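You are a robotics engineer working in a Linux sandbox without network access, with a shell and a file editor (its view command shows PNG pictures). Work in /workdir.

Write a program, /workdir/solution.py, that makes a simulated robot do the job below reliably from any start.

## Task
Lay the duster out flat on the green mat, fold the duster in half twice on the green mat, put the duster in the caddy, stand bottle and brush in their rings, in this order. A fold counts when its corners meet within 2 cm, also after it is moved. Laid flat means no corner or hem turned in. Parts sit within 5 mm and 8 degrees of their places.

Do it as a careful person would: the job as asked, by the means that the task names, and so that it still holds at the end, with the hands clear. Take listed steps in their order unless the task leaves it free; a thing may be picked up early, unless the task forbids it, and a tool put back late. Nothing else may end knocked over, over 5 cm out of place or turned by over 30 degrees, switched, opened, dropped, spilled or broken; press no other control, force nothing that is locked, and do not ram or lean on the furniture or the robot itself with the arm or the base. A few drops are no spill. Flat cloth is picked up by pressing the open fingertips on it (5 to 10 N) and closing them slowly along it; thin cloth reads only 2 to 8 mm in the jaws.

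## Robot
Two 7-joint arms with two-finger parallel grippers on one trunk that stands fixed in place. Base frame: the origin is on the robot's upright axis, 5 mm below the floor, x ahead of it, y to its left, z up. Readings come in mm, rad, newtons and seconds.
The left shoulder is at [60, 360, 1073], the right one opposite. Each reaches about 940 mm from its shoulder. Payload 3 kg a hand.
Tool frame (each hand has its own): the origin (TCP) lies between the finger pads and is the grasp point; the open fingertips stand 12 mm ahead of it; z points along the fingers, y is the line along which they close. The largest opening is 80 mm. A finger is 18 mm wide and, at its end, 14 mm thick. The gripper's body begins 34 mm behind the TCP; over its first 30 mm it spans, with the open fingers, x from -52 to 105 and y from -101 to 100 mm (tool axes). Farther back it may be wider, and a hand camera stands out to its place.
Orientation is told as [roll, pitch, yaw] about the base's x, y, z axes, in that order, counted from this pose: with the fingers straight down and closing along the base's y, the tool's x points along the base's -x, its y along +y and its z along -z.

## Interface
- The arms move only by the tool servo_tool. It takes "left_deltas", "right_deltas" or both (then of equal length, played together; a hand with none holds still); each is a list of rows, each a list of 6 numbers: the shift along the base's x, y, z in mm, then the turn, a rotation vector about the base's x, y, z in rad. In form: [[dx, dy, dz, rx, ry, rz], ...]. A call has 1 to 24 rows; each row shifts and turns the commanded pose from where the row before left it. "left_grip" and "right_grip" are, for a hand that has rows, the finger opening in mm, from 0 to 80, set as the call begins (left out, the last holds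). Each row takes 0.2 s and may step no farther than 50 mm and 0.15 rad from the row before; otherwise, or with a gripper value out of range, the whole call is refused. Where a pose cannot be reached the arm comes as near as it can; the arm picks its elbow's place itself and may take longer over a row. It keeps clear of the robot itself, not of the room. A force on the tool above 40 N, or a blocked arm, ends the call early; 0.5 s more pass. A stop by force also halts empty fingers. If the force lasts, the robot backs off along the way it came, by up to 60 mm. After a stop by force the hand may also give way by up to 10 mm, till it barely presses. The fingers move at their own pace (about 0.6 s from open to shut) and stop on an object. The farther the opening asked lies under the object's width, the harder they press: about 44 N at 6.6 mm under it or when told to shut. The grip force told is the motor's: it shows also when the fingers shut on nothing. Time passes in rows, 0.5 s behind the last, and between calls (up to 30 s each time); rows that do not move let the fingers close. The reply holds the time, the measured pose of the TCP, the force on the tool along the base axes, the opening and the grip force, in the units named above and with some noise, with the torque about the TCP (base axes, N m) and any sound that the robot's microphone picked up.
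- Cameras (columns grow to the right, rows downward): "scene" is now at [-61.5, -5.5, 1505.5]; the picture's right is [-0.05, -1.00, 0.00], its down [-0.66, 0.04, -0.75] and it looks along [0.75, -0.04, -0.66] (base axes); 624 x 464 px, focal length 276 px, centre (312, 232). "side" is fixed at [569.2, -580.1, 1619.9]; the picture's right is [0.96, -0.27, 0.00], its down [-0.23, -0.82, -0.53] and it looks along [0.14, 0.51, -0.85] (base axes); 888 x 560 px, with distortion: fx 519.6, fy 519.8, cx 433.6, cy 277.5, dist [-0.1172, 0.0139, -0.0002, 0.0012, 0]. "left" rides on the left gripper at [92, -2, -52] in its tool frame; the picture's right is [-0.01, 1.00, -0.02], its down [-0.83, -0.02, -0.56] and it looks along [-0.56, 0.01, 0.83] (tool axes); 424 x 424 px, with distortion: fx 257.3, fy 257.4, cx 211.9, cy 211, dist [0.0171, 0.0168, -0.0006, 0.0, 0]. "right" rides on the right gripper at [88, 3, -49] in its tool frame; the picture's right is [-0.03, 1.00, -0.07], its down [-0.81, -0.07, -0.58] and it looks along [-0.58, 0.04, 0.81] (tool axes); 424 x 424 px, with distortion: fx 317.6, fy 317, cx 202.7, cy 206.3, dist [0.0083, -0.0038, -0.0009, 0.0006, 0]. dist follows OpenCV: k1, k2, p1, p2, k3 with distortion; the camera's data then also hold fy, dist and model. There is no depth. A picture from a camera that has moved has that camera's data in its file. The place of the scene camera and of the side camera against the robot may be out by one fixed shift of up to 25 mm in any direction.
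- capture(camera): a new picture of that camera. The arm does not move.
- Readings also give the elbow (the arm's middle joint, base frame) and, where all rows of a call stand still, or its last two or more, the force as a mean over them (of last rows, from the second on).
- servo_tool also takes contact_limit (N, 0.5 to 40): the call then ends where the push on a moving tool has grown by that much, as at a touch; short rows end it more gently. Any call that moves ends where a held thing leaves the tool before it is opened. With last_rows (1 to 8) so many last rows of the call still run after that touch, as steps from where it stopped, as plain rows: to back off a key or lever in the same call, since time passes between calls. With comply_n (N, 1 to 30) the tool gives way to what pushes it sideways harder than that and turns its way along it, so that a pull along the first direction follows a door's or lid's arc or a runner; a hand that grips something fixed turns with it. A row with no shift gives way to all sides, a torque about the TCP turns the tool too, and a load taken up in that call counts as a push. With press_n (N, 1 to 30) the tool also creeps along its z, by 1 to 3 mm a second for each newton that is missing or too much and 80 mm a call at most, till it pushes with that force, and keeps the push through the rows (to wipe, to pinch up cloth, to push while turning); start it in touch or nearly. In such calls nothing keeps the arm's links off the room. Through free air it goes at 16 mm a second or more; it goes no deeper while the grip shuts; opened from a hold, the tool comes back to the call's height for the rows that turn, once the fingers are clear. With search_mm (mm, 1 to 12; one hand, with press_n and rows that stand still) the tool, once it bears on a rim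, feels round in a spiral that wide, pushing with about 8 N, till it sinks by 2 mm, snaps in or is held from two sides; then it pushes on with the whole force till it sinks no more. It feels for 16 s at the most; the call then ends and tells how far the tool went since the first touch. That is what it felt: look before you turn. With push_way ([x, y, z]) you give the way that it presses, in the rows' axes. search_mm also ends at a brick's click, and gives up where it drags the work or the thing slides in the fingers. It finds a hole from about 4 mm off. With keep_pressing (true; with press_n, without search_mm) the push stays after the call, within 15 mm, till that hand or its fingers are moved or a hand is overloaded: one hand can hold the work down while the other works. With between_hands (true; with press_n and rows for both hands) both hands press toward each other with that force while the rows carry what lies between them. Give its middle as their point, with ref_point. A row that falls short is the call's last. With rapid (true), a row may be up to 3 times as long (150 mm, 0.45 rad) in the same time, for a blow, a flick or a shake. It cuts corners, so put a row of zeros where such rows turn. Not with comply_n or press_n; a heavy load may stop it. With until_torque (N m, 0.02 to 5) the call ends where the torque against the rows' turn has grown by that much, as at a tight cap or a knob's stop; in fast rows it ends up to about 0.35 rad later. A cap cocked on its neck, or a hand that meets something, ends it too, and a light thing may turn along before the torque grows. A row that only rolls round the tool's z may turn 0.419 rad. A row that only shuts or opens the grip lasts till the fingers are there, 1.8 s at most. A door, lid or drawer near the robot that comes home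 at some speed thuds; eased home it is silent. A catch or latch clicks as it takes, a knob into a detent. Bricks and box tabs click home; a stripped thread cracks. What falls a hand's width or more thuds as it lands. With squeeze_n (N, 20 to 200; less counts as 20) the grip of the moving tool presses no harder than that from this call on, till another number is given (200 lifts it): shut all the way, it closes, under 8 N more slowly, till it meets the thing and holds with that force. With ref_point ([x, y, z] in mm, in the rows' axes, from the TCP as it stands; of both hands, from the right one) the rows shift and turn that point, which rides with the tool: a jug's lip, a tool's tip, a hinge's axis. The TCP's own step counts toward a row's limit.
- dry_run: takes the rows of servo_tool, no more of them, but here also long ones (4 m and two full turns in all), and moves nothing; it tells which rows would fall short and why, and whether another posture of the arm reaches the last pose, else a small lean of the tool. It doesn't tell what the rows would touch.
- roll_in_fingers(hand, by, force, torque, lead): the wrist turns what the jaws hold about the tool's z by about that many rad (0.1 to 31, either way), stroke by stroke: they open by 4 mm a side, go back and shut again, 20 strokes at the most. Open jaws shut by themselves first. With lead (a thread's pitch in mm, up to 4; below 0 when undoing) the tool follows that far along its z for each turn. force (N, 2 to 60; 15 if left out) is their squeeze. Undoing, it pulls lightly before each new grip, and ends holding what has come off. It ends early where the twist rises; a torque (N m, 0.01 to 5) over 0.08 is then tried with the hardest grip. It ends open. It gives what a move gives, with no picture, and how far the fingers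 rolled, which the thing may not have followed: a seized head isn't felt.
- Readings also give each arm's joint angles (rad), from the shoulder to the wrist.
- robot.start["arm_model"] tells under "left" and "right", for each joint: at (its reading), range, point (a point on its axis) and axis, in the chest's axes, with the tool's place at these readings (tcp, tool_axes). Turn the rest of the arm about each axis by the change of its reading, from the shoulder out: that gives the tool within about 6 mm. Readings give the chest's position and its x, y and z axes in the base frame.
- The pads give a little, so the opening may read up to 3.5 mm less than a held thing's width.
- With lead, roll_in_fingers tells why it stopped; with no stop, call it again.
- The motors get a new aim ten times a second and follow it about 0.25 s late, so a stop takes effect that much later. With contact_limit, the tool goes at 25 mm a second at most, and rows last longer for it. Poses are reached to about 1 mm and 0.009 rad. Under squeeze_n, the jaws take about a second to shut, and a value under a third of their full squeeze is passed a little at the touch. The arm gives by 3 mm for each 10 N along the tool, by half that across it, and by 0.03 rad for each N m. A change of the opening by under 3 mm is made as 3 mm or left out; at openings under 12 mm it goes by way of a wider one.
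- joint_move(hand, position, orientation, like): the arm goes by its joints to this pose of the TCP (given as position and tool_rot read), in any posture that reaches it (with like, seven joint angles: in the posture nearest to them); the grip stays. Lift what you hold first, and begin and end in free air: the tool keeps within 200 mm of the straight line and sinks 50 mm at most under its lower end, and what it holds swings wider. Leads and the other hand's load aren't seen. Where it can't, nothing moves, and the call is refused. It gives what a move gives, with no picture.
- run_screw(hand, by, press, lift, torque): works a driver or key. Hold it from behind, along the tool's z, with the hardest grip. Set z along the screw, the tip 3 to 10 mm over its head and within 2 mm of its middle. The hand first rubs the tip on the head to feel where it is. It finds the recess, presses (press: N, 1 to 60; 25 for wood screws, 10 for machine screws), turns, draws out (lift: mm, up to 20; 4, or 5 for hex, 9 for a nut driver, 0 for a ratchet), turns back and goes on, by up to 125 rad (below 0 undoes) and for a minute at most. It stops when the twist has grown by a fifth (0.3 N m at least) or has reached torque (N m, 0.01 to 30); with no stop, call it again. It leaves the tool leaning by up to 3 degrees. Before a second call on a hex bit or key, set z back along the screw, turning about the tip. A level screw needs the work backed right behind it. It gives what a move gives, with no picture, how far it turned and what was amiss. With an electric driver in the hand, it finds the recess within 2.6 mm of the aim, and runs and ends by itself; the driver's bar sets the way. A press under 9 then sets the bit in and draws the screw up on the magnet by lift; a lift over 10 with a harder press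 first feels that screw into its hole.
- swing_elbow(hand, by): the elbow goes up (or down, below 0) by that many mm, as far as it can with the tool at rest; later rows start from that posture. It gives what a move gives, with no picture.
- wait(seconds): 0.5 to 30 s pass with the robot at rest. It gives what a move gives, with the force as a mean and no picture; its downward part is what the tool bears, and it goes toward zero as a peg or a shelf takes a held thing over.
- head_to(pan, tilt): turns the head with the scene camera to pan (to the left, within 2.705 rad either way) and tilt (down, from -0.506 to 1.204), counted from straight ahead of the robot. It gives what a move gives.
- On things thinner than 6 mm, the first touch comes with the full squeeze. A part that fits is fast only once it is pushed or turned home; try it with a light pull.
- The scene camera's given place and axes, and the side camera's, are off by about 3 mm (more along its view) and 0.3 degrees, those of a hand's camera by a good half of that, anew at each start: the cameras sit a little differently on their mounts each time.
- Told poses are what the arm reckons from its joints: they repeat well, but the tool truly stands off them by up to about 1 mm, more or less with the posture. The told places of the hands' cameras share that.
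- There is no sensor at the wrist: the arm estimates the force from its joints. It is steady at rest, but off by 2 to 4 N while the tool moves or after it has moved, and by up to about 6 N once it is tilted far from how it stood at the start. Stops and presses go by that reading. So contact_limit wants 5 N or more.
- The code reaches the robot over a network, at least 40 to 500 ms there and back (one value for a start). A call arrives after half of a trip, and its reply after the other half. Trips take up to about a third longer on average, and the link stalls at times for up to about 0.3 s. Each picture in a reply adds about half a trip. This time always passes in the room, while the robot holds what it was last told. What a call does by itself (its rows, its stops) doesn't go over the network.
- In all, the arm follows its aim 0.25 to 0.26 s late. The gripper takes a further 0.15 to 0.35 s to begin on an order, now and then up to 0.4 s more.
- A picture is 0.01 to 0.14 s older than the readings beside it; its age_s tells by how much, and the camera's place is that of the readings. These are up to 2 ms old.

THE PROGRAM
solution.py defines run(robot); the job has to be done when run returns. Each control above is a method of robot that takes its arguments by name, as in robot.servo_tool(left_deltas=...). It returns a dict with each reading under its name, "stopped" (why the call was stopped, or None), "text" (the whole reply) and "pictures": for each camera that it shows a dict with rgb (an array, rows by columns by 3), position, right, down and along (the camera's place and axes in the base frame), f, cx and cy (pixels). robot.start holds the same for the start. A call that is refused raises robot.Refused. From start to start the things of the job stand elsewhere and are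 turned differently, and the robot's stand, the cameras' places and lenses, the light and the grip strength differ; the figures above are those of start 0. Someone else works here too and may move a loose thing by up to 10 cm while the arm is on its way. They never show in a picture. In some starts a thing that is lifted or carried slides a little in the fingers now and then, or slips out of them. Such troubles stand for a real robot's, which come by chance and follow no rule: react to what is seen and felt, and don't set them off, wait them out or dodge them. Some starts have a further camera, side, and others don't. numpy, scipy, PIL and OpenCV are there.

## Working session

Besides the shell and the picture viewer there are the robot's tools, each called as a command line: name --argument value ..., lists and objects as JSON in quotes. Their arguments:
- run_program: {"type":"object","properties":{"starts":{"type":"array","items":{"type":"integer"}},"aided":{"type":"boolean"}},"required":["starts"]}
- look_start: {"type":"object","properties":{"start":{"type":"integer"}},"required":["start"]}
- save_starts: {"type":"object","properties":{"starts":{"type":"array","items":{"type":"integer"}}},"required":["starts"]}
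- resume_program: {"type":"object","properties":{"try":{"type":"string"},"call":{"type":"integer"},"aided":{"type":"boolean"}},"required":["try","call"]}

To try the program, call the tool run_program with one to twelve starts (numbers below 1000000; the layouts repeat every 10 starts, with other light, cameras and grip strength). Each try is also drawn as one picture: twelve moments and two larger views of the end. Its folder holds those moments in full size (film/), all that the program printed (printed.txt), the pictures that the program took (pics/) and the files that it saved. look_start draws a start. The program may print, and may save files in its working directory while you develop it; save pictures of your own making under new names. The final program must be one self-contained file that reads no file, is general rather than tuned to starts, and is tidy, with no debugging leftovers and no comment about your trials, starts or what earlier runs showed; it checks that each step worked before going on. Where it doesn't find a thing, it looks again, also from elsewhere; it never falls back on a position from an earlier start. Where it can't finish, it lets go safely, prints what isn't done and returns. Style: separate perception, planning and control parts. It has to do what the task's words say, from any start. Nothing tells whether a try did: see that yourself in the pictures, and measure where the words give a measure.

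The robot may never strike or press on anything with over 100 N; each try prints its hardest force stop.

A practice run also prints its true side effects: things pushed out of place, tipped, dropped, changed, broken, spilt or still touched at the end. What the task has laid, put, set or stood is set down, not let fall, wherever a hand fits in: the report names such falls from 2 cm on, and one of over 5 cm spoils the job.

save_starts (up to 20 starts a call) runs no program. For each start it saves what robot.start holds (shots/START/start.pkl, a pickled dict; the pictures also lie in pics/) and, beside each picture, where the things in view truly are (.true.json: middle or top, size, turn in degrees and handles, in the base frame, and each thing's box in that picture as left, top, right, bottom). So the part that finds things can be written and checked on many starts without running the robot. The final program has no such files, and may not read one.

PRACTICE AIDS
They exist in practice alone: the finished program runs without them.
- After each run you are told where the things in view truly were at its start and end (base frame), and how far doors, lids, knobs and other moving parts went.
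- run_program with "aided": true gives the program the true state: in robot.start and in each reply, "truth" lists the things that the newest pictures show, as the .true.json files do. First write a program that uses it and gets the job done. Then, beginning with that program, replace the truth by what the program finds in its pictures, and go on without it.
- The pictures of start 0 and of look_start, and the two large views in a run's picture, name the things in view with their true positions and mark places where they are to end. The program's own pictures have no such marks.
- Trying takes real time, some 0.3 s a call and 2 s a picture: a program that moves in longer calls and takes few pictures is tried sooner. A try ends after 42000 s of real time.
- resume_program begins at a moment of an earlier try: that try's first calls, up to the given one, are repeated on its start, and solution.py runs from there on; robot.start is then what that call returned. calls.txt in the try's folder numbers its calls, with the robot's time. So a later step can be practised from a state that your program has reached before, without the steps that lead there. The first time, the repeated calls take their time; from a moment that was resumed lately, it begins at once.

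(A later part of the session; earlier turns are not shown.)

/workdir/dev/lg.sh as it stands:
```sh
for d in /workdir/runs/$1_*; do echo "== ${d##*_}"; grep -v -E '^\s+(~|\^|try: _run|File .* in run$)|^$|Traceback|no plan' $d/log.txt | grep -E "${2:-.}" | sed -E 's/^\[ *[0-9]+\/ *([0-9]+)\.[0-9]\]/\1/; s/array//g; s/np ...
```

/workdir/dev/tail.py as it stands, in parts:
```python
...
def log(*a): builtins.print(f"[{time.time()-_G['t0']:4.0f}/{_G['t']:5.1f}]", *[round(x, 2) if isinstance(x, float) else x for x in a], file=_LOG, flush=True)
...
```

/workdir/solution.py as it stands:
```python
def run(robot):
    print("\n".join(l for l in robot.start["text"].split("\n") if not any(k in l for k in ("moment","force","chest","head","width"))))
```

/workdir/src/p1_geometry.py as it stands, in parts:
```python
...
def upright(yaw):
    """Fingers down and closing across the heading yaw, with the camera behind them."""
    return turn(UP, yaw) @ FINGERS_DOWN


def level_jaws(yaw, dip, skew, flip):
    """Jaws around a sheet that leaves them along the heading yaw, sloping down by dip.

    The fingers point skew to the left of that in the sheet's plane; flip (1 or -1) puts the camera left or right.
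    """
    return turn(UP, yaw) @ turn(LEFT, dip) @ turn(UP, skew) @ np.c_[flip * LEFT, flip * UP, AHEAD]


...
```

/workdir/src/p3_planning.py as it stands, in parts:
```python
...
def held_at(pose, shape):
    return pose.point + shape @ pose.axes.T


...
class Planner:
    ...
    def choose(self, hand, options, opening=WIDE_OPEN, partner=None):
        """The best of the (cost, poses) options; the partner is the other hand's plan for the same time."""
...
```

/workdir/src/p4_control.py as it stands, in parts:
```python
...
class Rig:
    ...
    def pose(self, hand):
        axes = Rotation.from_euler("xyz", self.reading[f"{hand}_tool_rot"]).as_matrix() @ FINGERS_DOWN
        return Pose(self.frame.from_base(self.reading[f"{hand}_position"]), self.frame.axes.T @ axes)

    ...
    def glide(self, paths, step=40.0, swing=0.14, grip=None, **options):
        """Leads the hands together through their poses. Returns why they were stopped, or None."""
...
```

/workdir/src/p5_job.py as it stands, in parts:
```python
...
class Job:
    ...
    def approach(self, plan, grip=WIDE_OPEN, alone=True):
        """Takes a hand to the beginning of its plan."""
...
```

```bash
cd /workdir && cat > dev/x2.py <<'E'
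X={}
def _run(robot):
    job = Job(robot); rig = job.rig; P = job.planner; P.table = Box(np.array([5000., 0]), 0, 1, 0, 0)
    cases = [("up", upright(a), upright(b), a, b) for a, b in ((0,0),(-1.57,1.57),(1.57,-1.57),(-3,3),(-.8,.8))]
    cases += [("jaws%.1f"%d, level_jaws(0,d,sl,fl), level_jaws(0,d,sr,fr), (sl,fl), (sr,fr)) for d in (.72,1.8) for sl,fl,sr,fr in ((0,1,0,-1),(0,1,-.4,-1),(-.4,1,.4,-1))]
    for n, L, R, a, b in cases:
      for dx in ((0, 150) if n == "up" else (0,)):
        try:
            job.approach(P.choose("right", [(0, [Pose(np.array([600.+dx, -330, 150]), R),Pose(np.array([600.+dx, -200, 150]), R)])]), alone=False)
            job.approach(P.choose("left", [(0, [Pose(np.array([600., 60, 150]), L)])]), alone=False)
            rig.glide({"right": [Pose(np.array([600.+dx, -50, 150]), R)]}, step=12)
            l, r = rig.pose("left"), rig.pose("right")
            log(n, a, b, dx, l.point - r.point, "flange", (l.point-207*l.axes[:,2]) - (r.point-207*r.axes[:,2]), "palm", round(cdist(held_at(l,PALM[:53]),held_at(r,PALM[:53])).min()), [t[t.find("("):][:50] for t in rig.reading["text"].split("\n") if "short" in t])
            rig.glide({"right": [Pose(np.array([600.+dx, -330, 150]), R)]})
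        except Exception as e: log(n, a, b, e)
E
python dev/build.py dev/x2.py
```

```text
1139 lines
```

run_program --starts '[48]' --aided true

```text
start 48: the program ran to its end; ended at 229 s after 79 calls; force stops 3, the hardest at 52 N; side effects: none; picture: runs/028_start48/film.png
truly, at the start (base frame, mm): duster middle [813.0, -329.0, 762.0], its own corners [[803.0, -354.0, 745.0], [920.0, -368.0, 745.0], [783.0, -219.0, 746.0], [662.0, -387.0, 747.0]], 35% lying open; green mat top [752.0, -72.0, 742.0], turned -85.0 degrees; caddy top [723.0, 235.0, 746.0], turned -83.0 degrees; caddy middle [763.0, 240.0, 762.0], turned -83.0 degrees; shelf cleaner bottle middle [771.0, 434.0, 813.0], turned -61.0 degrees; round shelf brush middle [642.0, 387.0, 790.0], turned -78.0 degrees
truly, at the end (base frame, mm): duster middle [813.0, -329.0, 762.0], its own corners [[803.0, -354.0, 745.0], [920.0, -368.0, 745.0], [783.0, -219.0, 746.0], [662.0, -387.0, 747.0]], 35% lying open; green mat top [752.0, -72.0, 742.0], turned -85.0 degrees; caddy top [723.0, 235.0, 746.0], turned -83.0 degrees; caddy middle [763.0, 240.0, 762.0], turned -83.0 degrees; shelf cleaner bottle middle [771.0, 434.0, 813.0], turned -61.0 degrees; round shelf brush middle [642.0, 387.0, 790.0], turned -78.0 degrees
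```

```bash
cd /workdir && sh dev/lg.sh 028
```

```text
== start48
11 STOP servo_tool stopped in row 22 (left hand): the force on the tool passed its limit at 51 N (the readings are from after the stop) (hand on the other arm); the comm
11 up 0 0 0 [0.5 192.6 0. ] flange [0.5 232.3 -0.1] palm 1 []
16 posture left [0. 0.5 0.5 2. -0.2 0.7 0.6] [0.8 0.4 -0.4 2. 0.2 0.8 0.4] [4.9 18.5 -2.2]
26 up 0 0 150 [-150.2 110. -1.9] flange [-150.2 105.7 -1.8] palm 86 []
39 up -1.57 1.57 0 [-1. 109.2 -1.9] flange [3.8 109.6 -1.8] palm 45 []
50 up -1.57 1.57 150 [-150.3 108.7 -2.5] flange [-146.4 108.3 -2.5] palm 45 []
71 up 1.57 -1.57 0 [1. 207.2 3.5] flange [0.6 231.4 3.4] palm 150 ['(row 19: the arm would meet the other arm; short b']
82 up 1.57 -1.57 150 [-149.8 121.6 0.4] flange [-149.4 119.7 0.4] palm 57 ['(row 24: the arm would meet the other arm; short b']
109 STOP servo_tool stopped in row 21 (right hand): the force on the tool passed its limit at 52 N (the readings are from after the stop) (hand on the other arm); the com
109 up -3 3 0 [0.6 200.2 0.8] flange [3. 218.3 0.7] palm 3 []
113 posture left [0.1 0.4 0.4 2. -0.2 0.7 -2.4] [0.1 0.5 0.4 2. -0.2 0.8 -2.3] [5.7 21.4 -2.3]
122 up -3 3 150 [-151. 110. 0.3] flange [-151.3 107.3 0.3] palm 74 []
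140 STOP servo_tool stopped in row 24 (right hand): the force on the tool passed its limit at 46 N (the readings are from after the stop) (hand on the other arm); the com
140 up -0.8 0.8 0 [0.3 151.8 -0.6] flange [-2.6 171.2 -0.5] palm 10 []
144 posture right [-0.7 0.9 1. 1.6 -0.9 1.1 -0.3] [0.2 0.6 -0.2 1.6 0.2 0.9 -0.9] [0.1 -0.4 -1.2]
150 posture left [0.6 0.4 -0.2 2. 0.1 0.7 -0.5] [0.3 0.4 0.2 2. -0.1 0.8 -0.2] [4.4 17.6 -2.2]
160 up -0.8 0.8 150 [-150. 110.3 -0.3] flange [-151.9 111. -0.3] palm 51 []
175 jaws0.7 (0,1) (0,-1) 0 [-0.1 107.8 0.5] flange [-0.1 108.2 0.5] palm 43 []
184 jaws0.7 (0,1) (-0.4,-1) 0 [-0.3 184.7 1.1] flange [-11.5 105.3 13.4] palm 86 ['(row 18: the arm would meet the other arm; short b']
186 jaws0.7 (-0.4,1) (0.4,-1) the right hand has no clear way
200 jaws1.8 (0,1) (0,-1) 0 [0.3 109.6 0.8] flange [-0.1 111.2 0.9] palm 45 []
209 jaws1.8 (0,1) (-0.4,-1) 0 [-0.3 197.5 1. ] flange [3.1 117.4 17.3] palm 98 ['(row 17: the arm would meet the other arm; short b']
213 posture right [-1.3 1.3 1.4 2. -0.9 1.3 -1. ] [0. 0.3 -0.1 2.1 0.5 1. -1.9] [0.5 0.6 0.6]
226 jaws1.8 (-0.4,1) (0.4,-1) 0 [-0.2 107.7 -0.3] flange [-0.8 269.8 0.2] palm 95 []
228 END calls 79
```

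```bash
cd /workdir && ls . src dev && wc -l src/* && cat src/p1_geometry.py
```

```text
.:
dev
pics
runs
shots
solution.py
src
start0
tmp

dev:
base.py
build.py
cal1.py
cal2.py
e1.py
e10.py
e11.py
e12.py
e13.py
e2.py
e3.py
e4.py
e5.py
e6.py
e7.py
e8.py
e9.py
kin.py
lg.sh
m2.py
mont.py
show.py
tail.py
test_plan.py
test_static.py
x1.py
x2.py

src:
p1_geometry.py
p2_perception.py
p3_planning.py
p4_control.py
p5_job.py
  141 src/p1_geometry.py
  296 src/p2_perception.py
  300 src/p3_planning.py
  106 src/p4_control.py
  221 src/p5_job.py
 1064 total
"""Spread a duster on the mat, fold it twice, stow it in the caddy and stand bottle and brush in their rings.

Lengths are in mm and angles in rad. Once the table has been surveyed, everything is reckoned in the work
frame: origin in the middle of the mat, x away from the table's near edge, y to the left, z up.
"""
from collections import namedtuple
from contextlib import suppress
from itertools import product

import cv2
import numpy as np
from scipy.ndimage import map_coordinates
from scipy.optimize import least_squares
from scipy.spatial.distance import cdist
from scipy.spatial.transform import Rotation

HANDS = ("left", "right")
SIDE = {"left": 1.0, "right": -1.0}
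AHEAD, LEFT, UP = np.eye(3)
FINGERS_DOWN = np.diag([-1.0, 1.0, -1.0])
FINGERTIP = 12.0
WIDE_OPEN = 80.0

USUAL_TABLE_HEIGHT = 750.0
DUSTER_SIDE = 300.0
LAYER = 4.0
CADDY_HALF = np.array([144.5, 105.0])
CADDY_TAPER = 2.5
CADDY_RIM = 35.0
CADDY_FLOOR = 4.0
BAY_OFFSET = 40.0
RING_HEIGHT = 40.0
RING_OFFSET = np.array([103.0, 50.0])

Pose = namedtuple("Pose", "point axes")
Place = namedtuple("Place", "centre yaw")
Ring = namedtuple("Ring", "centre radius")
Caddy = namedtuple("Caddy", "centre yaw bay rings")
Table = namedtuple("Table", "edge mat_half")
Box = namedtuple("Box", "centre yaw half rounding top")
Tip = namedtuple("Tip", "point inward angle")
Plan = namedtuple("Plan", "hand poses posture score")
Pair = namedtuple("Pair", "left right score")
# outline: (height, radius) along the part that has the given colour; the grip is at grip_height.
Part = namedtuple("Part", "name colour outline height radius grip_height grip_width")

BOTTLE = Part("bottle", "blue", ((120, 12.3), (142, 13.5)), 142.0, 24.5, 132.0, 27.0)
BRUSH = Part("brush", "wood", ((30, 21), (46, 21), (54, 11), (68, 11), (78, 16.5), (89, 16), (95, 9)),
             96.0, 21.0, 82.0, 33.0)


class Setback(Exception):
    """A step did not go as planned."""


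# ----------------------------------------------------------------------------------------------------------------
# Geometry
# ----------------------------------------------------------------------------------------------------------------

def length(vector):
    return np.linalg.norm(vector, axis=-1)


def unit(vector):
    return np.asarray(vector, float) / max(length(vector), 1e-9)


def at(point, height=0.0):
    return np.array([point[0], point[1], height], float)


def heading(vector):
    return np.arctan2(vector[1], vector[0])


def towards(angle):
    return np.array([np.cos(angle), np.sin(angle)])


def wrap(angle, period=2 * np.pi):
    return (angle + period / 2) % period - period / 2


def spin(points, angle):
    """Turns points of the plane about its origin."""
    return np.asarray(points, float) @ np.array([towards(angle), towards(angle + np.pi / 2)])


def turn(axis, angle):
    return Rotation.from_rotvec(angle * unit(axis)).as_matrix()


def upright(yaw):
    """Fingers down and closing across the heading yaw, with the camera behind them."""
    return turn(UP, yaw) @ FINGERS_DOWN


def level_jaws(yaw, dip, skew, flip):
    """Jaws around a sheet that leaves them along the heading yaw, sloping down by dip.

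    The fingers point skew to the left of that in the sheet's plane; flip (1 or -1) puts the camera left or right.
    """
    return turn(UP, yaw) @ turn(LEFT, dip) @ turn(UP, skew) @ np.c_[flip * LEFT, flip * UP, AHEAD]


def raised(pose, height):
    return Pose(pose.point + height * UP, pose.axes)


def box_points(xs, ys, zs):
    return np.array(np.meshgrid(xs, ys, zs), float).reshape(3, -1).T


def fit_line(points):
    """A point on the line through the points, and its direction."""
    dx, dy, x, y = cv2.fitLine(np.float32(points), cv2.DIST_HUBER, 0, 0.01, 0.01).ravel()
    return np.array([x, y], float), np.array([dx, dy], float)


def crossing(first, second):
    along = np.linalg.lstsq(np.c_[first[1], -second[1]], second[0] - first[0], rcond=None)[0][0]
    return first[0] + along * first[1]


def off_line(points, line):
    return (points - line[0]) @ spin(line[1], np.pi / 2)


class Frame:
    """A frame that is shifted against the robot's base and turned about the vertical."""

    def __init__(self, origin, yaw):
        self.origin, self.yaw, self.axes = np.asarray(origin, float), yaw, turn(UP, yaw)

    def from_base(self, point):
        return (np.asarray(point, float) - self.origin) @ self.axes

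    def to_base(self, point):
        return self.origin + self.axes @ point
```

```bash
cd /workdir && cat src/p2_perception.py
```

```text
# ----------------------------------------------------------------------------------------------------------------
# Perception
# ----------------------------------------------------------------------------------------------------------------

def table_white(rgb):
    """The colour that the pale table top has in this picture."""
    pixels = cv2.blur(np.float32(rgb), (5, 5)).reshape(-1, 3)
    pixels = pixels[pixels.max(axis=1) <= max(248, pixels.max(axis=1).min())]
    paleness = pixels.min(axis=1)
    return np.median(pixels[paleness >= np.percentile(paleness, 75)], axis=0) + 4


class View:
    """A picture with its camera. Blockers are point clouds whose hulls hide the scene."""

    def __init__(self, picture, frame, white, blockers=()):
        self.picture, self.white = picture, white
        self.eye = frame.from_base(picture["position"])
        self.axes = frame.axes.T @ np.c_[picture["right"], picture["down"], picture["along"]]
        self.rgb = cv2.GaussianBlur(np.float32(picture["rgb"]), (0, 0), 0.6)
        self.free = np.ones(self.rgb.shape[:2], np.uint8)
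        for points in blockers:
            cv2.fillConvexPoly(self.free, cv2.convexHull(np.int32(self.pixels(points))), 0)

    def pixels(self, points):
        picture = self.picture
        local = (points - self.eye) @ self.axes
        depth = np.maximum(local[..., 2], 1.0)
        x, y = local[..., 0] / depth, local[..., 1] / depth
        k1, k2, p1, p2, k3 = picture.get("dist", np.zeros(5))
        r2 = np.minimum(x * x + y * y, 3.0)
        scale = 1 + r2 * (k1 + r2 * (k2 + r2 * k3))
        column = x * scale + 2 * p1 * x * y + p2 * (r2 + 2 * x * x)
        row = y * scale + 2 * p2 * x * y + p1 * (r2 + 2 * y * y)
        return np.stack([picture["f"] * column + picture["cx"],
                         picture.get("fy", picture["f"]) * row + picture["cy"]], axis=-1).clip(-5000, 5000)


class Chart:
    """A view redrawn on a level plane, as log colour ratios against the table top. Rows run along x."""

    def __init__(self, view, centre, half, height, cell=1.0):
        self.view, self.height, self.cell = view, height, cell
        self.corner = np.asarray(centre, float)[:2] - half
        xs, ys = (np.arange(0, 2 * h, cell) for h in np.broadcast_to(half, 2))
        self.grid = self.corner + np.stack(np.meshgrid(xs, ys, indexing="ij"), axis=-1)
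        pixels = np.float32(view.pixels(np.dstack([self.grid, np.full(self.grid.shape[:2], height)])))
        self.seen = cv2.remap(view.free, pixels, None, cv2.INTER_NEAREST) > 0
        rgb = cv2.remap(view.rgb, pixels, None, cv2.INTER_LINEAR, borderMode=cv2.BORDER_REPLICATE)
        self.rgb = rgb  #D
        red, green, blue = np.log((rgb + 4) / view.white).transpose(2, 0, 1)
        self.redness, self.yellowness, self.light = red - green, green - blue, (red + green) / 2

    def mask(self, colour):
        red, yellow = self.redness, self.yellowness
        return self.seen & {
            "green": (red < -0.16) & (yellow > 0.3 * red - 0.03),
            "yellow": (yellow > 0.36) & (yellow > 1.8 * red) & (red > -0.16),
            "red": (red > 0.2) & (yellow < 0.55 * red + 0.05),
            "blue": (red < -0.25) & (yellow < -0.15),
            "wood": (red > 0.05) & (yellow > 0.03) & (red + yellow > 0.2) & (yellow < 0.8),
        }[colour]

    def morph(self, mask, operation, radius):
        size = 2 * max(1, round(radius / self.cell)) + 1
        disc = cv2.getStructuringElement(cv2.MORPH_ELLIPSE, (size, size))
        return cv2.morphologyEx(np.uint8(mask), operation, disc) > 0

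    def outlines(self, mask, least_area):
        """Outer borders of the mask's patches, the largest first."""
        contours = cv2.findContours(np.uint8(mask), cv2.RETR_EXTERNAL, cv2.CHAIN_APPROX_NONE)[0]
        borders = [self.corner + self.cell * contour[:, 0, ::-1] for contour in contours]
        return sorted((border for border in borders if area(border) >= least_area), key=area, reverse=True)

    def inside(self, polygon):
        cells = np.int32(np.round((polygon - self.corner) / self.cell))[:, ::-1]
        return cv2.fillPoly(np.zeros(self.seen.shape, np.uint8), [np.ascontiguousarray(cells)], 1) > 0

    def sample(self, layer, points):
        return map_coordinates(np.float32(layer), np.moveaxis((points - self.corner) / self.cell, -1, 0), order=1)

    def in_sight(self, points):
        """Which of the points lie clear of the picture's border and of the fingers."""
        return self.sample(self.morph(np.pad(self.seen[1:-1, 1:-1], 1), cv2.MORPH_ERODE, 3), points) > 0.5

    def scale(self, height):
        """How much larger than life the chart draws what lies at that height."""
        return (self.view.eye[2] - self.height) / (self.view.eye[2] - height)

    def drawn(self, points, height):
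        """Where the chart draws points that lie at that height."""
        return self.view.eye[:2] + (points - self.view.eye[:2]) * self.scale(height)


def area(polygon):
    return cv2.contourArea(np.float32(polygon))


def bounding_box(points):
    """The tightest rectangle: its place, turned by 45 degrees at most, and its half sizes."""
    (x, y), _, degrees = cv2.minAreaRect(np.float32(points))
    yaw = wrap(np.radians(degrees), np.pi / 2)
    return Place(np.array([x, y]), yaw), np.ptp(spin(points, -yaw), axis=0) / 2


def rectangle(place, half):
    return place.centre + spin(np.array([[-1, 1], [1, 1], [1, -1], [-1, -1]]) * half, place.yaw)


def spot_patch(view, colour, centre, half, height, least_area):
    """The middle of the largest patch of that colour, or None."""
    chart = Chart(view, centre, half, height, cell=3.0)
    borders = chart.outlines(chart.morph(chart.mask(colour), cv2.MORPH_CLOSE, 6), least_area)
    return bounding_box(borders[0])[0].centre if borders else None


def mat_height(views, centre):
    """The height at which two views draw the mat alike."""
    def mismatch(height, layer, cell):
        first, second = (Chart(view, centre, 240.0, height, cell) for view in views)
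        mat = first.morph(first.mask("green") | second.mask("green"), cv2.MORPH_DILATE, 4)
        shared = mat & first.seen & second.seen
        if shared.sum() < 200:
            return np.inf
        difference = (getattr(first, layer) - getattr(second, layer))[shared]
        return np.abs(difference - np.median(difference)).mean()

    rough = min(np.arange(-120.0, 121.0, 6.0), key=lambda height: mismatch(height, "redness", 4.0))
    return min(rough + np.arange(-8.0, 8.1, 0.5), key=lambda height: mismatch(height, "light", 2.0))


def find_mat(views, centre, height):
    """The mat's place and half sizes, or None."""
    charts = [Chart(view, centre, 340.0, height) for view in views]
    green = np.any([chart.mask("green") for chart in charts], axis=0)
    green = charts[0].morph(charts[0].morph(green, cv2.MORPH_CLOSE, 3), cv2.MORPH_OPEN, 3)
    borders = charts[0].outlines(green, 50000)
    return bounding_box(borders[0]) if borders else None


def find_table_edge(view, mat_half):
    """The x of the table's near edge, which runs along the mat's, or None."""
    chart = Chart(view, (-mat_half[0] - 66, 0), np.array([60.0, mat_half[1]]), 0.0, cell=0.5)
    steps = sum(np.abs(layer[4:] - layer[:-4]) for layer in (chart.light, chart.redness, chart.yellowness))
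    profile = np.median(steps * (chart.seen[4:] & chart.seen[:-4]), axis=1)
    profile -= np.median(profile)
    if profile.max() < 0.02:
        return None
    row = np.flatnonzero(profile > 0.6 * profile.max())[-1]
    rows = np.arange(max(0, row - 8), row + 1)
    return np.average(chart.grid[rows + 2, 0, 0], weights=profile[rows].clip(0) ** 2)


def find_ring(chart, near):
    """The bright circular rim close to that point, and how clearly it shows."""
    spokes = towards(np.linspace(0, 2 * np.pi, 40, endpoint=False)).T
    radii = np.arange(20.0, 38.1, 0.5)
    for reach, step in ((10.0, 1.0), (1.0, 0.25)):
        centres = near + box_points(*[np.arange(-reach, reach + 0.01, step)] * 2, [0])[:, :2]
        light = chart.sample(chart.light, centres[:, None, None] + radii[:, None, None] * spokes)
        ridge = (2 * light[:, 7:-7] - light[:, :-14] - light[:, 14:]).clip(-0.4, 0.4).mean(axis=2)
        best, size = np.unravel_index(ridge.argmax(), ridge.shape)
        near = centres[best]
    return Ring(near, radii[size + 7]), ridge.max()


def find_caddy(view, near):
    """The caddy with its bay and its rings, the wider ring first, or None."""
    chart = Chart(view, near, 300.0, CADDY_RIM)
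    borders = chart.outlines(chart.morph(chart.mask("yellow"), cv2.MORPH_CLOSE, 2), 25000)
    if not borders:
        return None
    border = borders[0][chart.in_sight(borders[0])][::2]
    core = chart.outlines(chart.morph(chart.inside(borders[0]), cv2.MORPH_OPEN, 30), 20000)
    if not core or len(border) < 150:
        return None

    def misfit(guess):
        points, eye = (spin(p - guess[:2], -guess[2]) for p in (border, view.eye[:2]))
        rim = np.array([-CADDY_HALF, CADDY_HALF])
        foot = eye + (rim - CADDY_TAPER * np.sign(rim) - eye) * chart.scale(0.0)
        return np.maximum(np.minimum(rim, foot)[0] - points, points - np.maximum(rim, foot)[1]).max(axis=1)

    box = bounding_box(core[0])[0]
    fit = min((least_squares(misfit, [*box.centre, box.yaw + quarter], loss="cauchy", f_scale=2.0,
                             x_scale=[1, 1, 0.01]) for quarter in (0, np.pi / 2)), key=lambda f: f.cost)
    if np.mean(np.abs(fit.fun) < 4) < 0.6:
        return None
    centre, yaw = fit.x[:2], fit.x[2]
    tops = Chart(view, centre, 200.0, RING_HEIGHT, cell=0.7)
    ends = {end: [find_ring(tops, centre + spin(RING_OFFSET * (end, side), yaw)) for side in (-1, 1)]
            for end in (1, -1)}
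    end = max(ends, key=lambda e: sum(clarity for _, clarity in ends[e]))
    rings = sorted((ring for ring, _ in ends[end]), key=lambda ring: -ring.radius)
    return Caddy(centre, yaw, centre - end * BAY_OFFSET * towards(yaw), rings)


def find_part(view, part, near, reach, caddy=None):
    """Where the part stands upright within reach of that point and outside the given caddy, or None."""
    knots = np.array(part.outline, float)
    heights = np.linspace(knots[0, 0], knots[-1, 0], 24)
    radii = np.interp(heights, *knots.T)
    chart = Chart(view, near, reach + 60.0, heights.mean(), cell=0.7)
    mask = chart.mask(part.colour)
    if caddy is not None:
        corners = np.vstack([chart.drawn(rectangle(caddy, CADDY_HALF + 3), z) for z in (0.0, RING_HEIGHT)])
        chart.seen &= ~chart.inside(cv2.convexHull(np.float32(corners))[:, 0])
    fits = []
    for border in chart.outlines(chart.morph(mask & chart.seen, cv2.MORPH_OPEN, 3), 1.6 * radii.max() ** 2)[:6]:
        points = border[chart.in_sight(border)]
        if len(points) < 50 or area(border) > 6000:
            continue

        def misfit(centre, points=points):
            slices = chart.drawn(centre, heights[:, None])
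            return (length(points[:, None] - slices) - radii * chart.scale(heights)).min(axis=1)

        fit = least_squares(misfit, border.mean(axis=0), loss="cauchy", f_scale=1.0)
        fits.append((np.mean(np.abs(fit.fun) < 1.8), tuple(fit.x)))
    log("part", part.name, [(round(s, 2), np.array(c)) for s, c in fits])  #D
    return np.array(max(fits)[1]) if fits and max(fits)[0] > 0.6 else None


def duster_mask(chart, table):
    """The red checks, and the pale ones between them."""
    red = chart.morph(chart.mask("red"), cv2.MORPH_OPEN, 2)
    on_mat = (np.abs(chart.grid - chart.drawn(np.zeros(2), 0.0)) < table.mat_half * chart.scale(0.0) - 7).all(axis=2)
    pale = on_mat & chart.seen & ~chart.mask("green") & ~chart.morph(chart.mask("yellow"), cv2.MORPH_DILATE, 4)
    pale = chart.morph(pale, cv2.MORPH_OPEN, 3) & chart.morph(red, cv2.MORPH_DILATE, 24)
    return chart.morph(red | pale, cv2.MORPH_CLOSE, 15) & (chart.grid[..., 0] > table.edge - 45)


def find_duster(views, table, near, half, height):
    """The outline on which all the views agree, a point to each mm, or None."""
    charts = [Chart(view, near, half, height) for view in views]
    masks = [duster_mask(chart, table) for chart in charts]
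    agreed = np.all([mask | ~chart.seen for mask, chart in zip(masks, charts)], axis=0) & np.any(masks, axis=0)
    borders = charts[0].outlines(agreed, 6000)
    show(charts, borders[:1])  #D
    if not borders:
        return None
    ring = np.vstack([borders[0][::3], borders[0][:1]])
    run = np.r_[0, np.cumsum(length(np.diff(ring, axis=0)))]
    return np.stack([np.interp(np.arange(0, run[-1]), run, part) for part in ring.T], axis=1)


def middle(outline):
    moments = cv2.moments(np.float32(outline))
    return np.array([moments["m10"], moments["m01"]]) / moments["m00"]


def find_tips(outline, arm=22):
    """The pointed places of an outline."""
    before, after = (np.roll(outline, shift, axis=0) - outline for shift in (arm, -arm))
    angles = np.arccos(((before * after).sum(axis=1) / (length(before) * length(after))).clip(-1, 1))
    sharpest = np.min([np.roll(angles, shift) for shift in range(-arm, arm + 1)], axis=0)
    tips = [Tip(outline[k], unit(before[k] + after[k]), angles[k])
            for k in np.flatnonzero((angles == sharpest) & (angles < 2.4))]
    return [tip for tip in tips
            if cv2.pointPolygonTest(np.float32(outline), tuple(tip.point + 6 * tip.inward), False) > 0]


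def fit_square(outline):
    """The place of the spread-out duster that shares the most of its border with the outline."""
    fits = []
    for yaw in np.radians(np.arange(-45, 45, 1.5)):
        points = spin(outline, -yaw)
        low, high = np.percentile(points, [4, 96], axis=0) + np.array([[0.5], [-0.5]]) * DUSTER_SIDE
        for centre in box_points(*zip(low, high), [0])[:, :2]:
            beyond = np.abs(points - centre).max(axis=1) - DUSTER_SIDE / 2
            fits.append((np.exp(-(beyond / 7) ** 2).sum() - (beyond > 15).sum(), Place(spin(centre, yaw), yaw)))
    return max(fits, key=lambda fit: fit[0])[1]


class Quad:
    """Four straight sides fitted to an outline. The corners run near left, far left, far right, near right."""

    def __init__(self, outline):
        self.outline = outline
        self.corners = rectangle(*bounding_box(outline))
        for _ in range(2):
            lines = [self.fit_side(start, end) for start, end in zip(self.corners, np.roll(self.corners, -1, axis=0))]
            self.corners = np.array([crossing(lines[k - 1], lines[k]) for k in range(4)])
        sides = np.roll(self.corners, -1, axis=0) - self.corners
        self.sides, self.centre = length(sides), self.corners.mean(axis=0)
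        self.yaw = heading(sum(spin(side, k * np.pi / 2) for k, side in enumerate(sides)))
        self.bluntness = cdist(self.corners, outline).min(axis=1)
        self.raggedness = np.abs([off_line(outline, line) for line in lines]).min(axis=0).max()

    def fit_side(self, start, end):
        line = start, unit(end - start)
        share = (self.outline - start) @ line[1] / max(length(end - start), 1.0)
        close = (np.abs(share - 0.5) < 0.4) & (np.abs(off_line(self.outline, line)) < 45)
        return fit_line(self.outline[close]) if close.sum() > 20 else line
```

```bash
cd /workdir && cat src/p3_planning.py
```

```text
# ----------------------------------------------------------------------------------------------------------------
# Planning
# ----------------------------------------------------------------------------------------------------------------

TIP_INSET = 11.0
SPREAD = 0.04
OVERHANG = 37.0
STACK_RELEASE = 44.0
PART_LIFT = 65.0
SIGHT_OFFSET = np.array([-15.0, 0.0, -95.0])
COMPASS = np.arange(16) * np.pi / 8
SKEWS = np.linspace(-1.0, 1.0, 11)

# Paths as (x, z) or (x, z, dip of the jaws), x counted from the table's edge, the far hem or the bay's middle.
SCOOP_DIP = 0.72
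SCOOP = ((-75, 110), (-70, 2), (-10, 2), (-12, 22))
FIRST_ARC = ((-286, 45, 0.85), (-250, 92, 1.1), (-185, 128, 1.4), (-110, 125, 1.75), (-60, 88, 2.0), (-28, 42, 2.0))
SECOND_ARC = ((-284, 50, 0.85), (-250, 95, 1.1), (-185, 130, 1.4), (-110, 125, 1.75), (-60, 90, 2.0), (-30, 50, 2.0))
HOIST = ((10, 82, 0.72), (55, 142, 0.72), (75, 192, 0.97))
LAY = ((55, 194, 0.97), (55, 139, 0.97), (15, 126, 0.87), (-15, 104, 0.82), (-35, 79, 0.82), (-42, 56, 0.82))

PALM = np.vstack([
    box_points([-22, 0, 22], np.linspace(-101, 101, 11), [-36]),
    box_points([-32, 32], np.linspace(-101, 101, 5), [-70, -95]),
    box_points([-52], [-30, 0, 30], [-50, -90]),
    box_points([75, 106], [-18, 18], [-34, -68]),
    [at(radius * towards(angle), height) for angle in np.arange(12) * np.pi / 6
     for height, radius in ((-110, 46), (-160, 50), (-210, 56), (-280, 56))],
])


def finger_shapes(opening):
    """A cloud of points around each finger, in the tool's frame."""
    pad = opening / 2
    finger = np.vstack([box_points([-12, 12], [pad - 2, pad + 18], [-12, 14]),
                        box_points([-12, 12], [pad + 5, pad + 50], [-45])])
    return [finger, finger * (1, -1, 1)]


def held_at(pose, shape):
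    return pose.point + shape @ pose.axes.T


def gap(points, box):
    beside = length((np.abs(spin(points[:, :2] - box.centre, -box.yaw)) - box.half).clip(0)) - box.rounding
    return np.maximum(beside, points[:, 2] - box.top).min()


def best_plan(lay_out, choices, good_enough=np.inf):
    """The best of the plans that lay_out makes for the choices, or the first that is good enough."""
    plans = []
    for choice in choices:
        with suppress(Setback):
            plans.append(lay_out(choice))
            if plans[-1].score >= good_enough:
                break
    if not plans:
        raise Setback("no hand has a clear way")
    return max(plans, key=lambda plan: plan.score)


class Arm:
    """Kinematics of one arm, for many postures at once. The elbow stays up and the wrist unflipped."""

    SEEDS = np.array([[0.0, 0.4, 0.0, 1.8, twist, 1.1, roll] for twist in (0.0, -1.6, 1.6) for roll in (-2.4, 0.8)])

    def __init__(self, model, chest, frame):
        self.reference = np.array(model["at"], float)
        self.low, self.high = np.array(model["range"], float).T
        self.low[[2, 3, 5]], self.high[2] = (-1.2, 0.5, 0.0), 1.2
        self.pivots = frame.from_base(np.add(model["point"], chest))
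        self.hinges = np.array([unit(axis) for axis in model["axis"]]) @ frame.axes
        self.tool = Pose(frame.from_base(np.add(model["tcp"], chest)),
                         frame.axes.T @ Rotation.from_matrix(np.transpose(model["tool_axes"])).as_matrix())
        self.shoulder, elbow, wrist = self.pivots[[1, 3, 5]]
        self.span = length(elbow - self.shoulder) + length(wrist - elbow)
        self.wrist = (self.tool.point - wrist) @ self.tool.axes

    def bearing(self, point):
        return heading(point[:2] - self.shoulder[:2])

    def leaned(self, point, yaw):
        """The pose with the fingers down at that point, leaning outward no more than the reach demands."""
        for lean in np.arange(0.0, 1.2, 0.02):
            axes = turn(at(towards(self.bearing(point) - np.pi / 2)), lean) @ upright(yaw)
            reach = (point - self.shoulder) @ axes
            if np.hypot(length(reach[:2]) - length(self.wrist[:2]), reach[2] - self.wrist[2]) < self.span - 16:
                break
        return Pose(point, axes)

    def forward(self, angles):
        """The tool's poses, and the joints' places and axes."""
        axes, shift = np.tile(np.eye(3), (len(angles), 1, 1)), np.zeros((len(angles), 3))
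        pivots, hinges = [], []
        for pivot, hinge, change in zip(self.pivots, self.hinges, (angles - self.reference).T):
            pivots.append(axes @ pivot + shift)
            hinges.append(axes @ hinge)
            axes = axes @ Rotation.from_rotvec(change[:, None] * hinge).as_matrix()
            shift = pivots[-1] - axes @ pivot
        return Pose(axes @ self.tool.point + shift, axes @ self.tool.axes), np.stack(pivots, 1), np.stack(hinges, 1)

    def solve(self, goal, angles, rounds):
        """Postures for the goal poses, and how far they keep from the joints' limits (below 0: out of reach)."""
        for step in range(rounds):
            tool, pivots, hinges = self.forward(angles)
            twist = Rotation.from_matrix(goal.axes @ tool.axes.transpose(0, 2, 1)).as_rotvec()
            error = np.hstack([(goal.point - tool.point) / 300, twist])
            effect = np.concatenate([np.cross(hinges, tool.point[:, None] - pivots) / 300, hinges], axis=2)
            ease = (self.low + 0.5 - angles).clip(0) - (angles - self.high + 0.5).clip(0)
            ease[:, 2] -= 0.3 * angles[:, 2]
            ease *= 0.4 * (step < rounds - 4)
            rest = (error - np.einsum("njk,nj->nk", effect, ease))[..., None]
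            damped = effect.transpose(0, 2, 1) @ effect + 0.002 * np.eye(6)
            change = ease + (effect @ np.linalg.solve(damped, rest))[..., 0]
            change /= np.maximum(1, 2 * np.abs(change).max(axis=1, keepdims=True))
            angles = (angles + change).clip(self.low, self.high)
        return angles, np.minimum(angles - self.low, self.high - angles).min(axis=1) - 20 * length(error)

    def trace(self, paths):
        """For each of the equally long paths: the least margin along it, and the posture to begin it in."""
        count = len(self.SEEDS)
        angles, postures, margin = np.tile(self.SEEDS, (len(paths), 1)), [], np.inf
        for poses in zip(*paths):
            goal = Pose(*(np.repeat(part, count, axis=0) for part in zip(*poses)))
            angles, spare = self.solve(goal, angles, 9 if postures else 20)
            postures.append(angles)
            margin = np.minimum(margin, spare)
        best = margin.reshape(-1, count).argmax(axis=1) + count * np.arange(len(paths))
        return margin[best], postures[0][best]


class Planner:
    """Lays out the hands' paths within the arms' reach and clear of the table and the things on it."""

    def __init__(self, arms, edge):
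        self.arms, self.edge, self.things = arms, edge, {}
        self.table = Box(np.array([edge + 2000, 0]), 0.0, 2000.0, 0.0, 0.0)

    def note_caddy(self, caddy):
        """The caddy is three walls and a block that holds the rings."""
        far, side = CADDY_HALF - 8
        pieces = (((-far, 0), (0, side)), ((0, side), (far, 0)), ((0, -side), (far, 0)), ((far - 36, 0), (36, side)))
        yaw = heading(caddy.centre - caddy.bay)
        self.things["caddy"] = [Box(caddy.centre + spin(offset, yaw), yaw, half, 9.0, CADDY_RIM + 1)
                                for offset, half in pieces]

    def note_part(self, part, centre):
        self.things[part.name] = [Box(centre, 0.0, 0.0, part.radius, part.height - 24),
                                  Box(centre, 0.0, 0.0, part.grip_width / 2, part.height + CADDY_FLOOR)]

    def clearance(self, pose, opening):
        palm = held_at(pose, PALM)
        hand = np.vstack([palm] + [held_at(pose, finger) for finger in finger_shapes(opening)])
        return min([gap(palm, self.table)] + [gap(hand, box) for thing in self.things.values() for box in thing])

    def choose(self, hand, options, opening=WIDE_OPEN, partner=None):
        """The best of the (cost, poses) options; the partner is the other hand's plan for the same time."""
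        margins, postures = self.arms[hand].trace([poses for _, poses in options])
        plans = []
        for (cost, poses), margin, posture in zip(options, margins, postures):
            if margin < 0.02:
                continue
            room = min(self.clearance(pose, opening) for pose in poses)
            if partner:
                room = min([room] + [cdist(held_at(own, PALM), held_at(other, PALM)).min() / 2 - 20
                                     for own, other in zip(poses, partner.poses)])
            if room > 1:
                plans.append(Plan(hand, poses, posture, 2 * min(margin, 0.35) + min(room, 15) / 20 - cost))
        if not plans:
            log("no plan", hand, margins.max())  #D
            raise Setback(f"the {hand} hand has no clear way")
        return max(plans, key=lambda plan: plan.score)

    def transit(self, angles, plan):
        """Poses that lead from the present posture to the plan's beginning, over whatever stands between."""
        shares = np.linspace(0, 1, 3 + int(np.abs(plan.posture - angles).max() / 0.35))
        tool = self.arms[plan.hand].forward(angles + shares[:, None] * (plan.posture - angles))[0]
        tool.point[:, 2] = np.maximum(tool.point[:, 2], np.interp(shares, [0, 1], tool.point[[0, -1], 2]))
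        poses = []
        for pose in map(Pose, tool.point[1:-1], tool.axes[1:-1]):
            while self.clearance(pose, WIDE_OPEN) < 45 or pose.point[2] < 100:
                pose = raised(pose, 10)
            poses.append(pose)
        return poses + plan.poses[:1]

    def lookout(self, hand, camera, target, half, slant=(0.0, 0.0)):
        """A pose whose camera takes in half around the target, beside the fingers.

        The slant is the wanted sideways shift of the camera for each mm of its height.
        """
        mount, focal = camera
        bearing = self.arms[hand].bearing(target)
        aim = mount.axes @ unit([0, -35, focal])
        options = []
        for back in np.arange(0.0, 1.0, 0.12):
            away = unit(at(np.asarray(slant) - back * towards(bearing), 1.0))
            for swing in (0.0, -0.4, 0.4, -0.8, 0.8, -1.4, 1.4, -2.0, 2.0):
                axes = upright(bearing + swing)
                axes = turn(np.cross(away, axes @ aim), np.arccos(-away @ axes @ aim)) @ axes
                eye = target + away * half * focal / 175
                options.append((back + 0.05 * abs(swing), [Pose(eye - axes @ mount.point, axes)]))
        return self.choose(hand, options)

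    def rest(self, hand):
        """A pose out of the other hand's way and out of the head camera's sight."""
        arm, other = self.arms[hand], self.arms["left" if hand == "right" else "right"]
        outward = heading(arm.shoulder - other.shoulder) - SIDE[hand] * 1.45
        return self.choose(hand, [(0, [Pose(arm.shoulder + at(340 * towards(outward), 20), upright(outward))])])

    def touching(self, hand, point, yaw, height):
        """The pose whose shut fingertips rest on that spot."""
        axes = self.arms[hand].leaned(at(point, height + FINGERTIP), yaw).axes
        return Pose(at(point, height + np.abs(axes[2, :2]) @ (9, 14)) - FINGERTIP * axes[:, 2], axes)

    def stroke(self, hand, spots, turns, yaws, opening=0.0, partner=None):
        """Over the first spot, then on the cloth at each spot, turned that far from one of the (cost, yaw) options."""
        options = []
        for cost, yaw in yaws:
            poses = [self.touching(hand, spot, yaw + angle, LAYER) for spot, angle in zip(spots, turns)]
            twist = abs(wrap(yaw + np.mean(turns) - self.arms[hand].bearing(spots[0])))
            lean = max(1 + pose.axes[2, 2] for pose in poses)
            options.append((cost + 0.05 * twist + lean, [raised(poses[0], 80)] + poses))
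        return self.choose(hand, options, opening, partner)

    def tug(self, tip, goal):
        """Shut fingers draw the tip to the goal, or as near to it as they can."""
        start = tip.point + TIP_INSET * tip.inward
        yaws = [(0.25 * np.sin(yaw) ** 2, heading(tip.inward) + yaw) for yaw in COMPASS]

        def lay_out(choice):
            short, hand = choice
            return self.stroke(hand, np.linspace(start, goal - short * unit(goal - start), 6), np.zeros(6), yaws)

        return best_plan(lay_out, product(np.arange(0, 0.6 * length(goal - start), 10), HANDS[::-1]), 0.9)

    def shift(self, hand, start, goal, offset, yaws, opening=0.0, partner=None):
        """A hand at that offset from the cloth's middle goes with it from one place to the other."""
        shares = np.linspace(0, 1, 4 + int(abs(goal.yaw - start.yaw) / 0.5))
        turns = shares * (goal.yaw - start.yaw)
        spots = [start.centre + share * (goal.centre - start.centre) + spin(offset, angle) * (1 + SPREAD * share)
                 for share, angle in zip(shares, turns)]
        return self.stroke(hand, spots, turns, [(0.0, start.yaw + yaw) for yaw in yaws], opening, partner)

    def shift_sheet(self, start, goal):
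        """Both hands move the single layer, far apart and towards its leading side so that it does not buckle."""
        lead = spin((goal.centre - start.centre) * (0.7, 0.0), -start.yaw).clip(-55, 55)

        def lay_out(choice):
            radius, angle = choice
            across = radius * towards(np.pi / 2 + angle - (start.yaw + goal.yaw) / 2)
            left, right = (spin((lead + side * across).clip(-122, 122), start.yaw) for side in (1, -1))
            first = self.shift("left", start, goal, left, COMPASS)
            second = self.shift("right", start, goal, right, COMPASS, partner=first)
            return Pair(first, second, min(first.score, second.score))

        return best_plan(lay_out, product((125, 105), (0.2, 0.0, 0.5, -0.3, 0.8)), 0.9)

    def scoop(self, y, axes):
        """Down before the table's edge, in under the cloth that overhangs it, and up to the grip."""
        return [Pose(np.array([self.edge + x, y, z]), axes) for x, z in SCOOP]

    def fold(self, hand, y, hem, yaw, arc, partner=None):
        """Scoops the cloth up at y and takes it over the arc, whose points count from that spot of the far hem."""
        options = []
        for steepest in (2.0, 1.8, 1.6, 1.4, 1.2):
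            for skew in SKEWS:
                for flip in (1, -1):
                    poses = self.scoop(y, level_jaws(0.0, SCOOP_DIP, skew, flip)) + [
                        Pose(at(hem + x * towards(yaw), z), level_jaws(0.0, min(dip, steepest), skew, flip))
                        for x, z, dip in arc]
                    options.append((0.8 * skew ** 2 - 0.8 * steepest, poses))
        return self.choose(hand, options, partner=partner)

    def stow(self, hand, y, bay, taken=None):
        """Scoops the stack up at y, carries it hanging and lays it into the bay from the back to the front."""
        options = []
        for skew in SKEWS:
            for flip in (1, -1):
                poses = self.scoop(y, level_jaws(0.0, SCOOP_DIP, skew, flip))
                if taken is None or np.allclose(poses[0].axes, taken.poses[0].axes):
                    poses += [Pose(np.array([self.edge + x, y, z]), level_jaws(0.0, dip, skew, flip))
                              for x, z, dip in HOIST]
                    poses += [Pose(at(bay.centre + x * towards(bay.yaw), z), level_jaws(bay.yaw, dip, skew, flip))
                              for x, z, dip in LAY]
                    options.append((0.8 * skew ** 2, poses))
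        return self.choose(hand, options, STACK_RELEASE)

    def stand(self, hand, part, spot, ring):
        """Sighting over the part and over the ring, then the grip at each, with the camera beyond the fingers."""
        options = []
        for lean, *swings in box_points(np.arange(0.35, 1.0, 0.15), np.arange(-2, 3) * 0.5, np.arange(-4, 5) * 0.3):
            grips = [Pose(at(point, part.grip_height + floor),
                          turn(UP, self.arms[hand].bearing(point) + swing) @ turn(LEFT, -lean) @ upright(np.pi))
                     for point, floor, swing in zip((spot, ring), (0.0, CADDY_FLOOR), swings)]
            sights = [Pose(at(grip.point, height) + grip.axes @ SIGHT_OFFSET, grip.axes)
                      for grip, height in zip(grips, (part.grip_height, RING_HEIGHT + 30))]
            lifts = [raised(grip, PART_LIFT) for grip in grips]
            options.append((abs(lean - 0.5) + 0.2 * np.abs(swings).sum(),
                            [sights[1], sights[0], grips[0], lifts[0], lifts[1], grips[1]]))
        return self.choose(hand, options)
```

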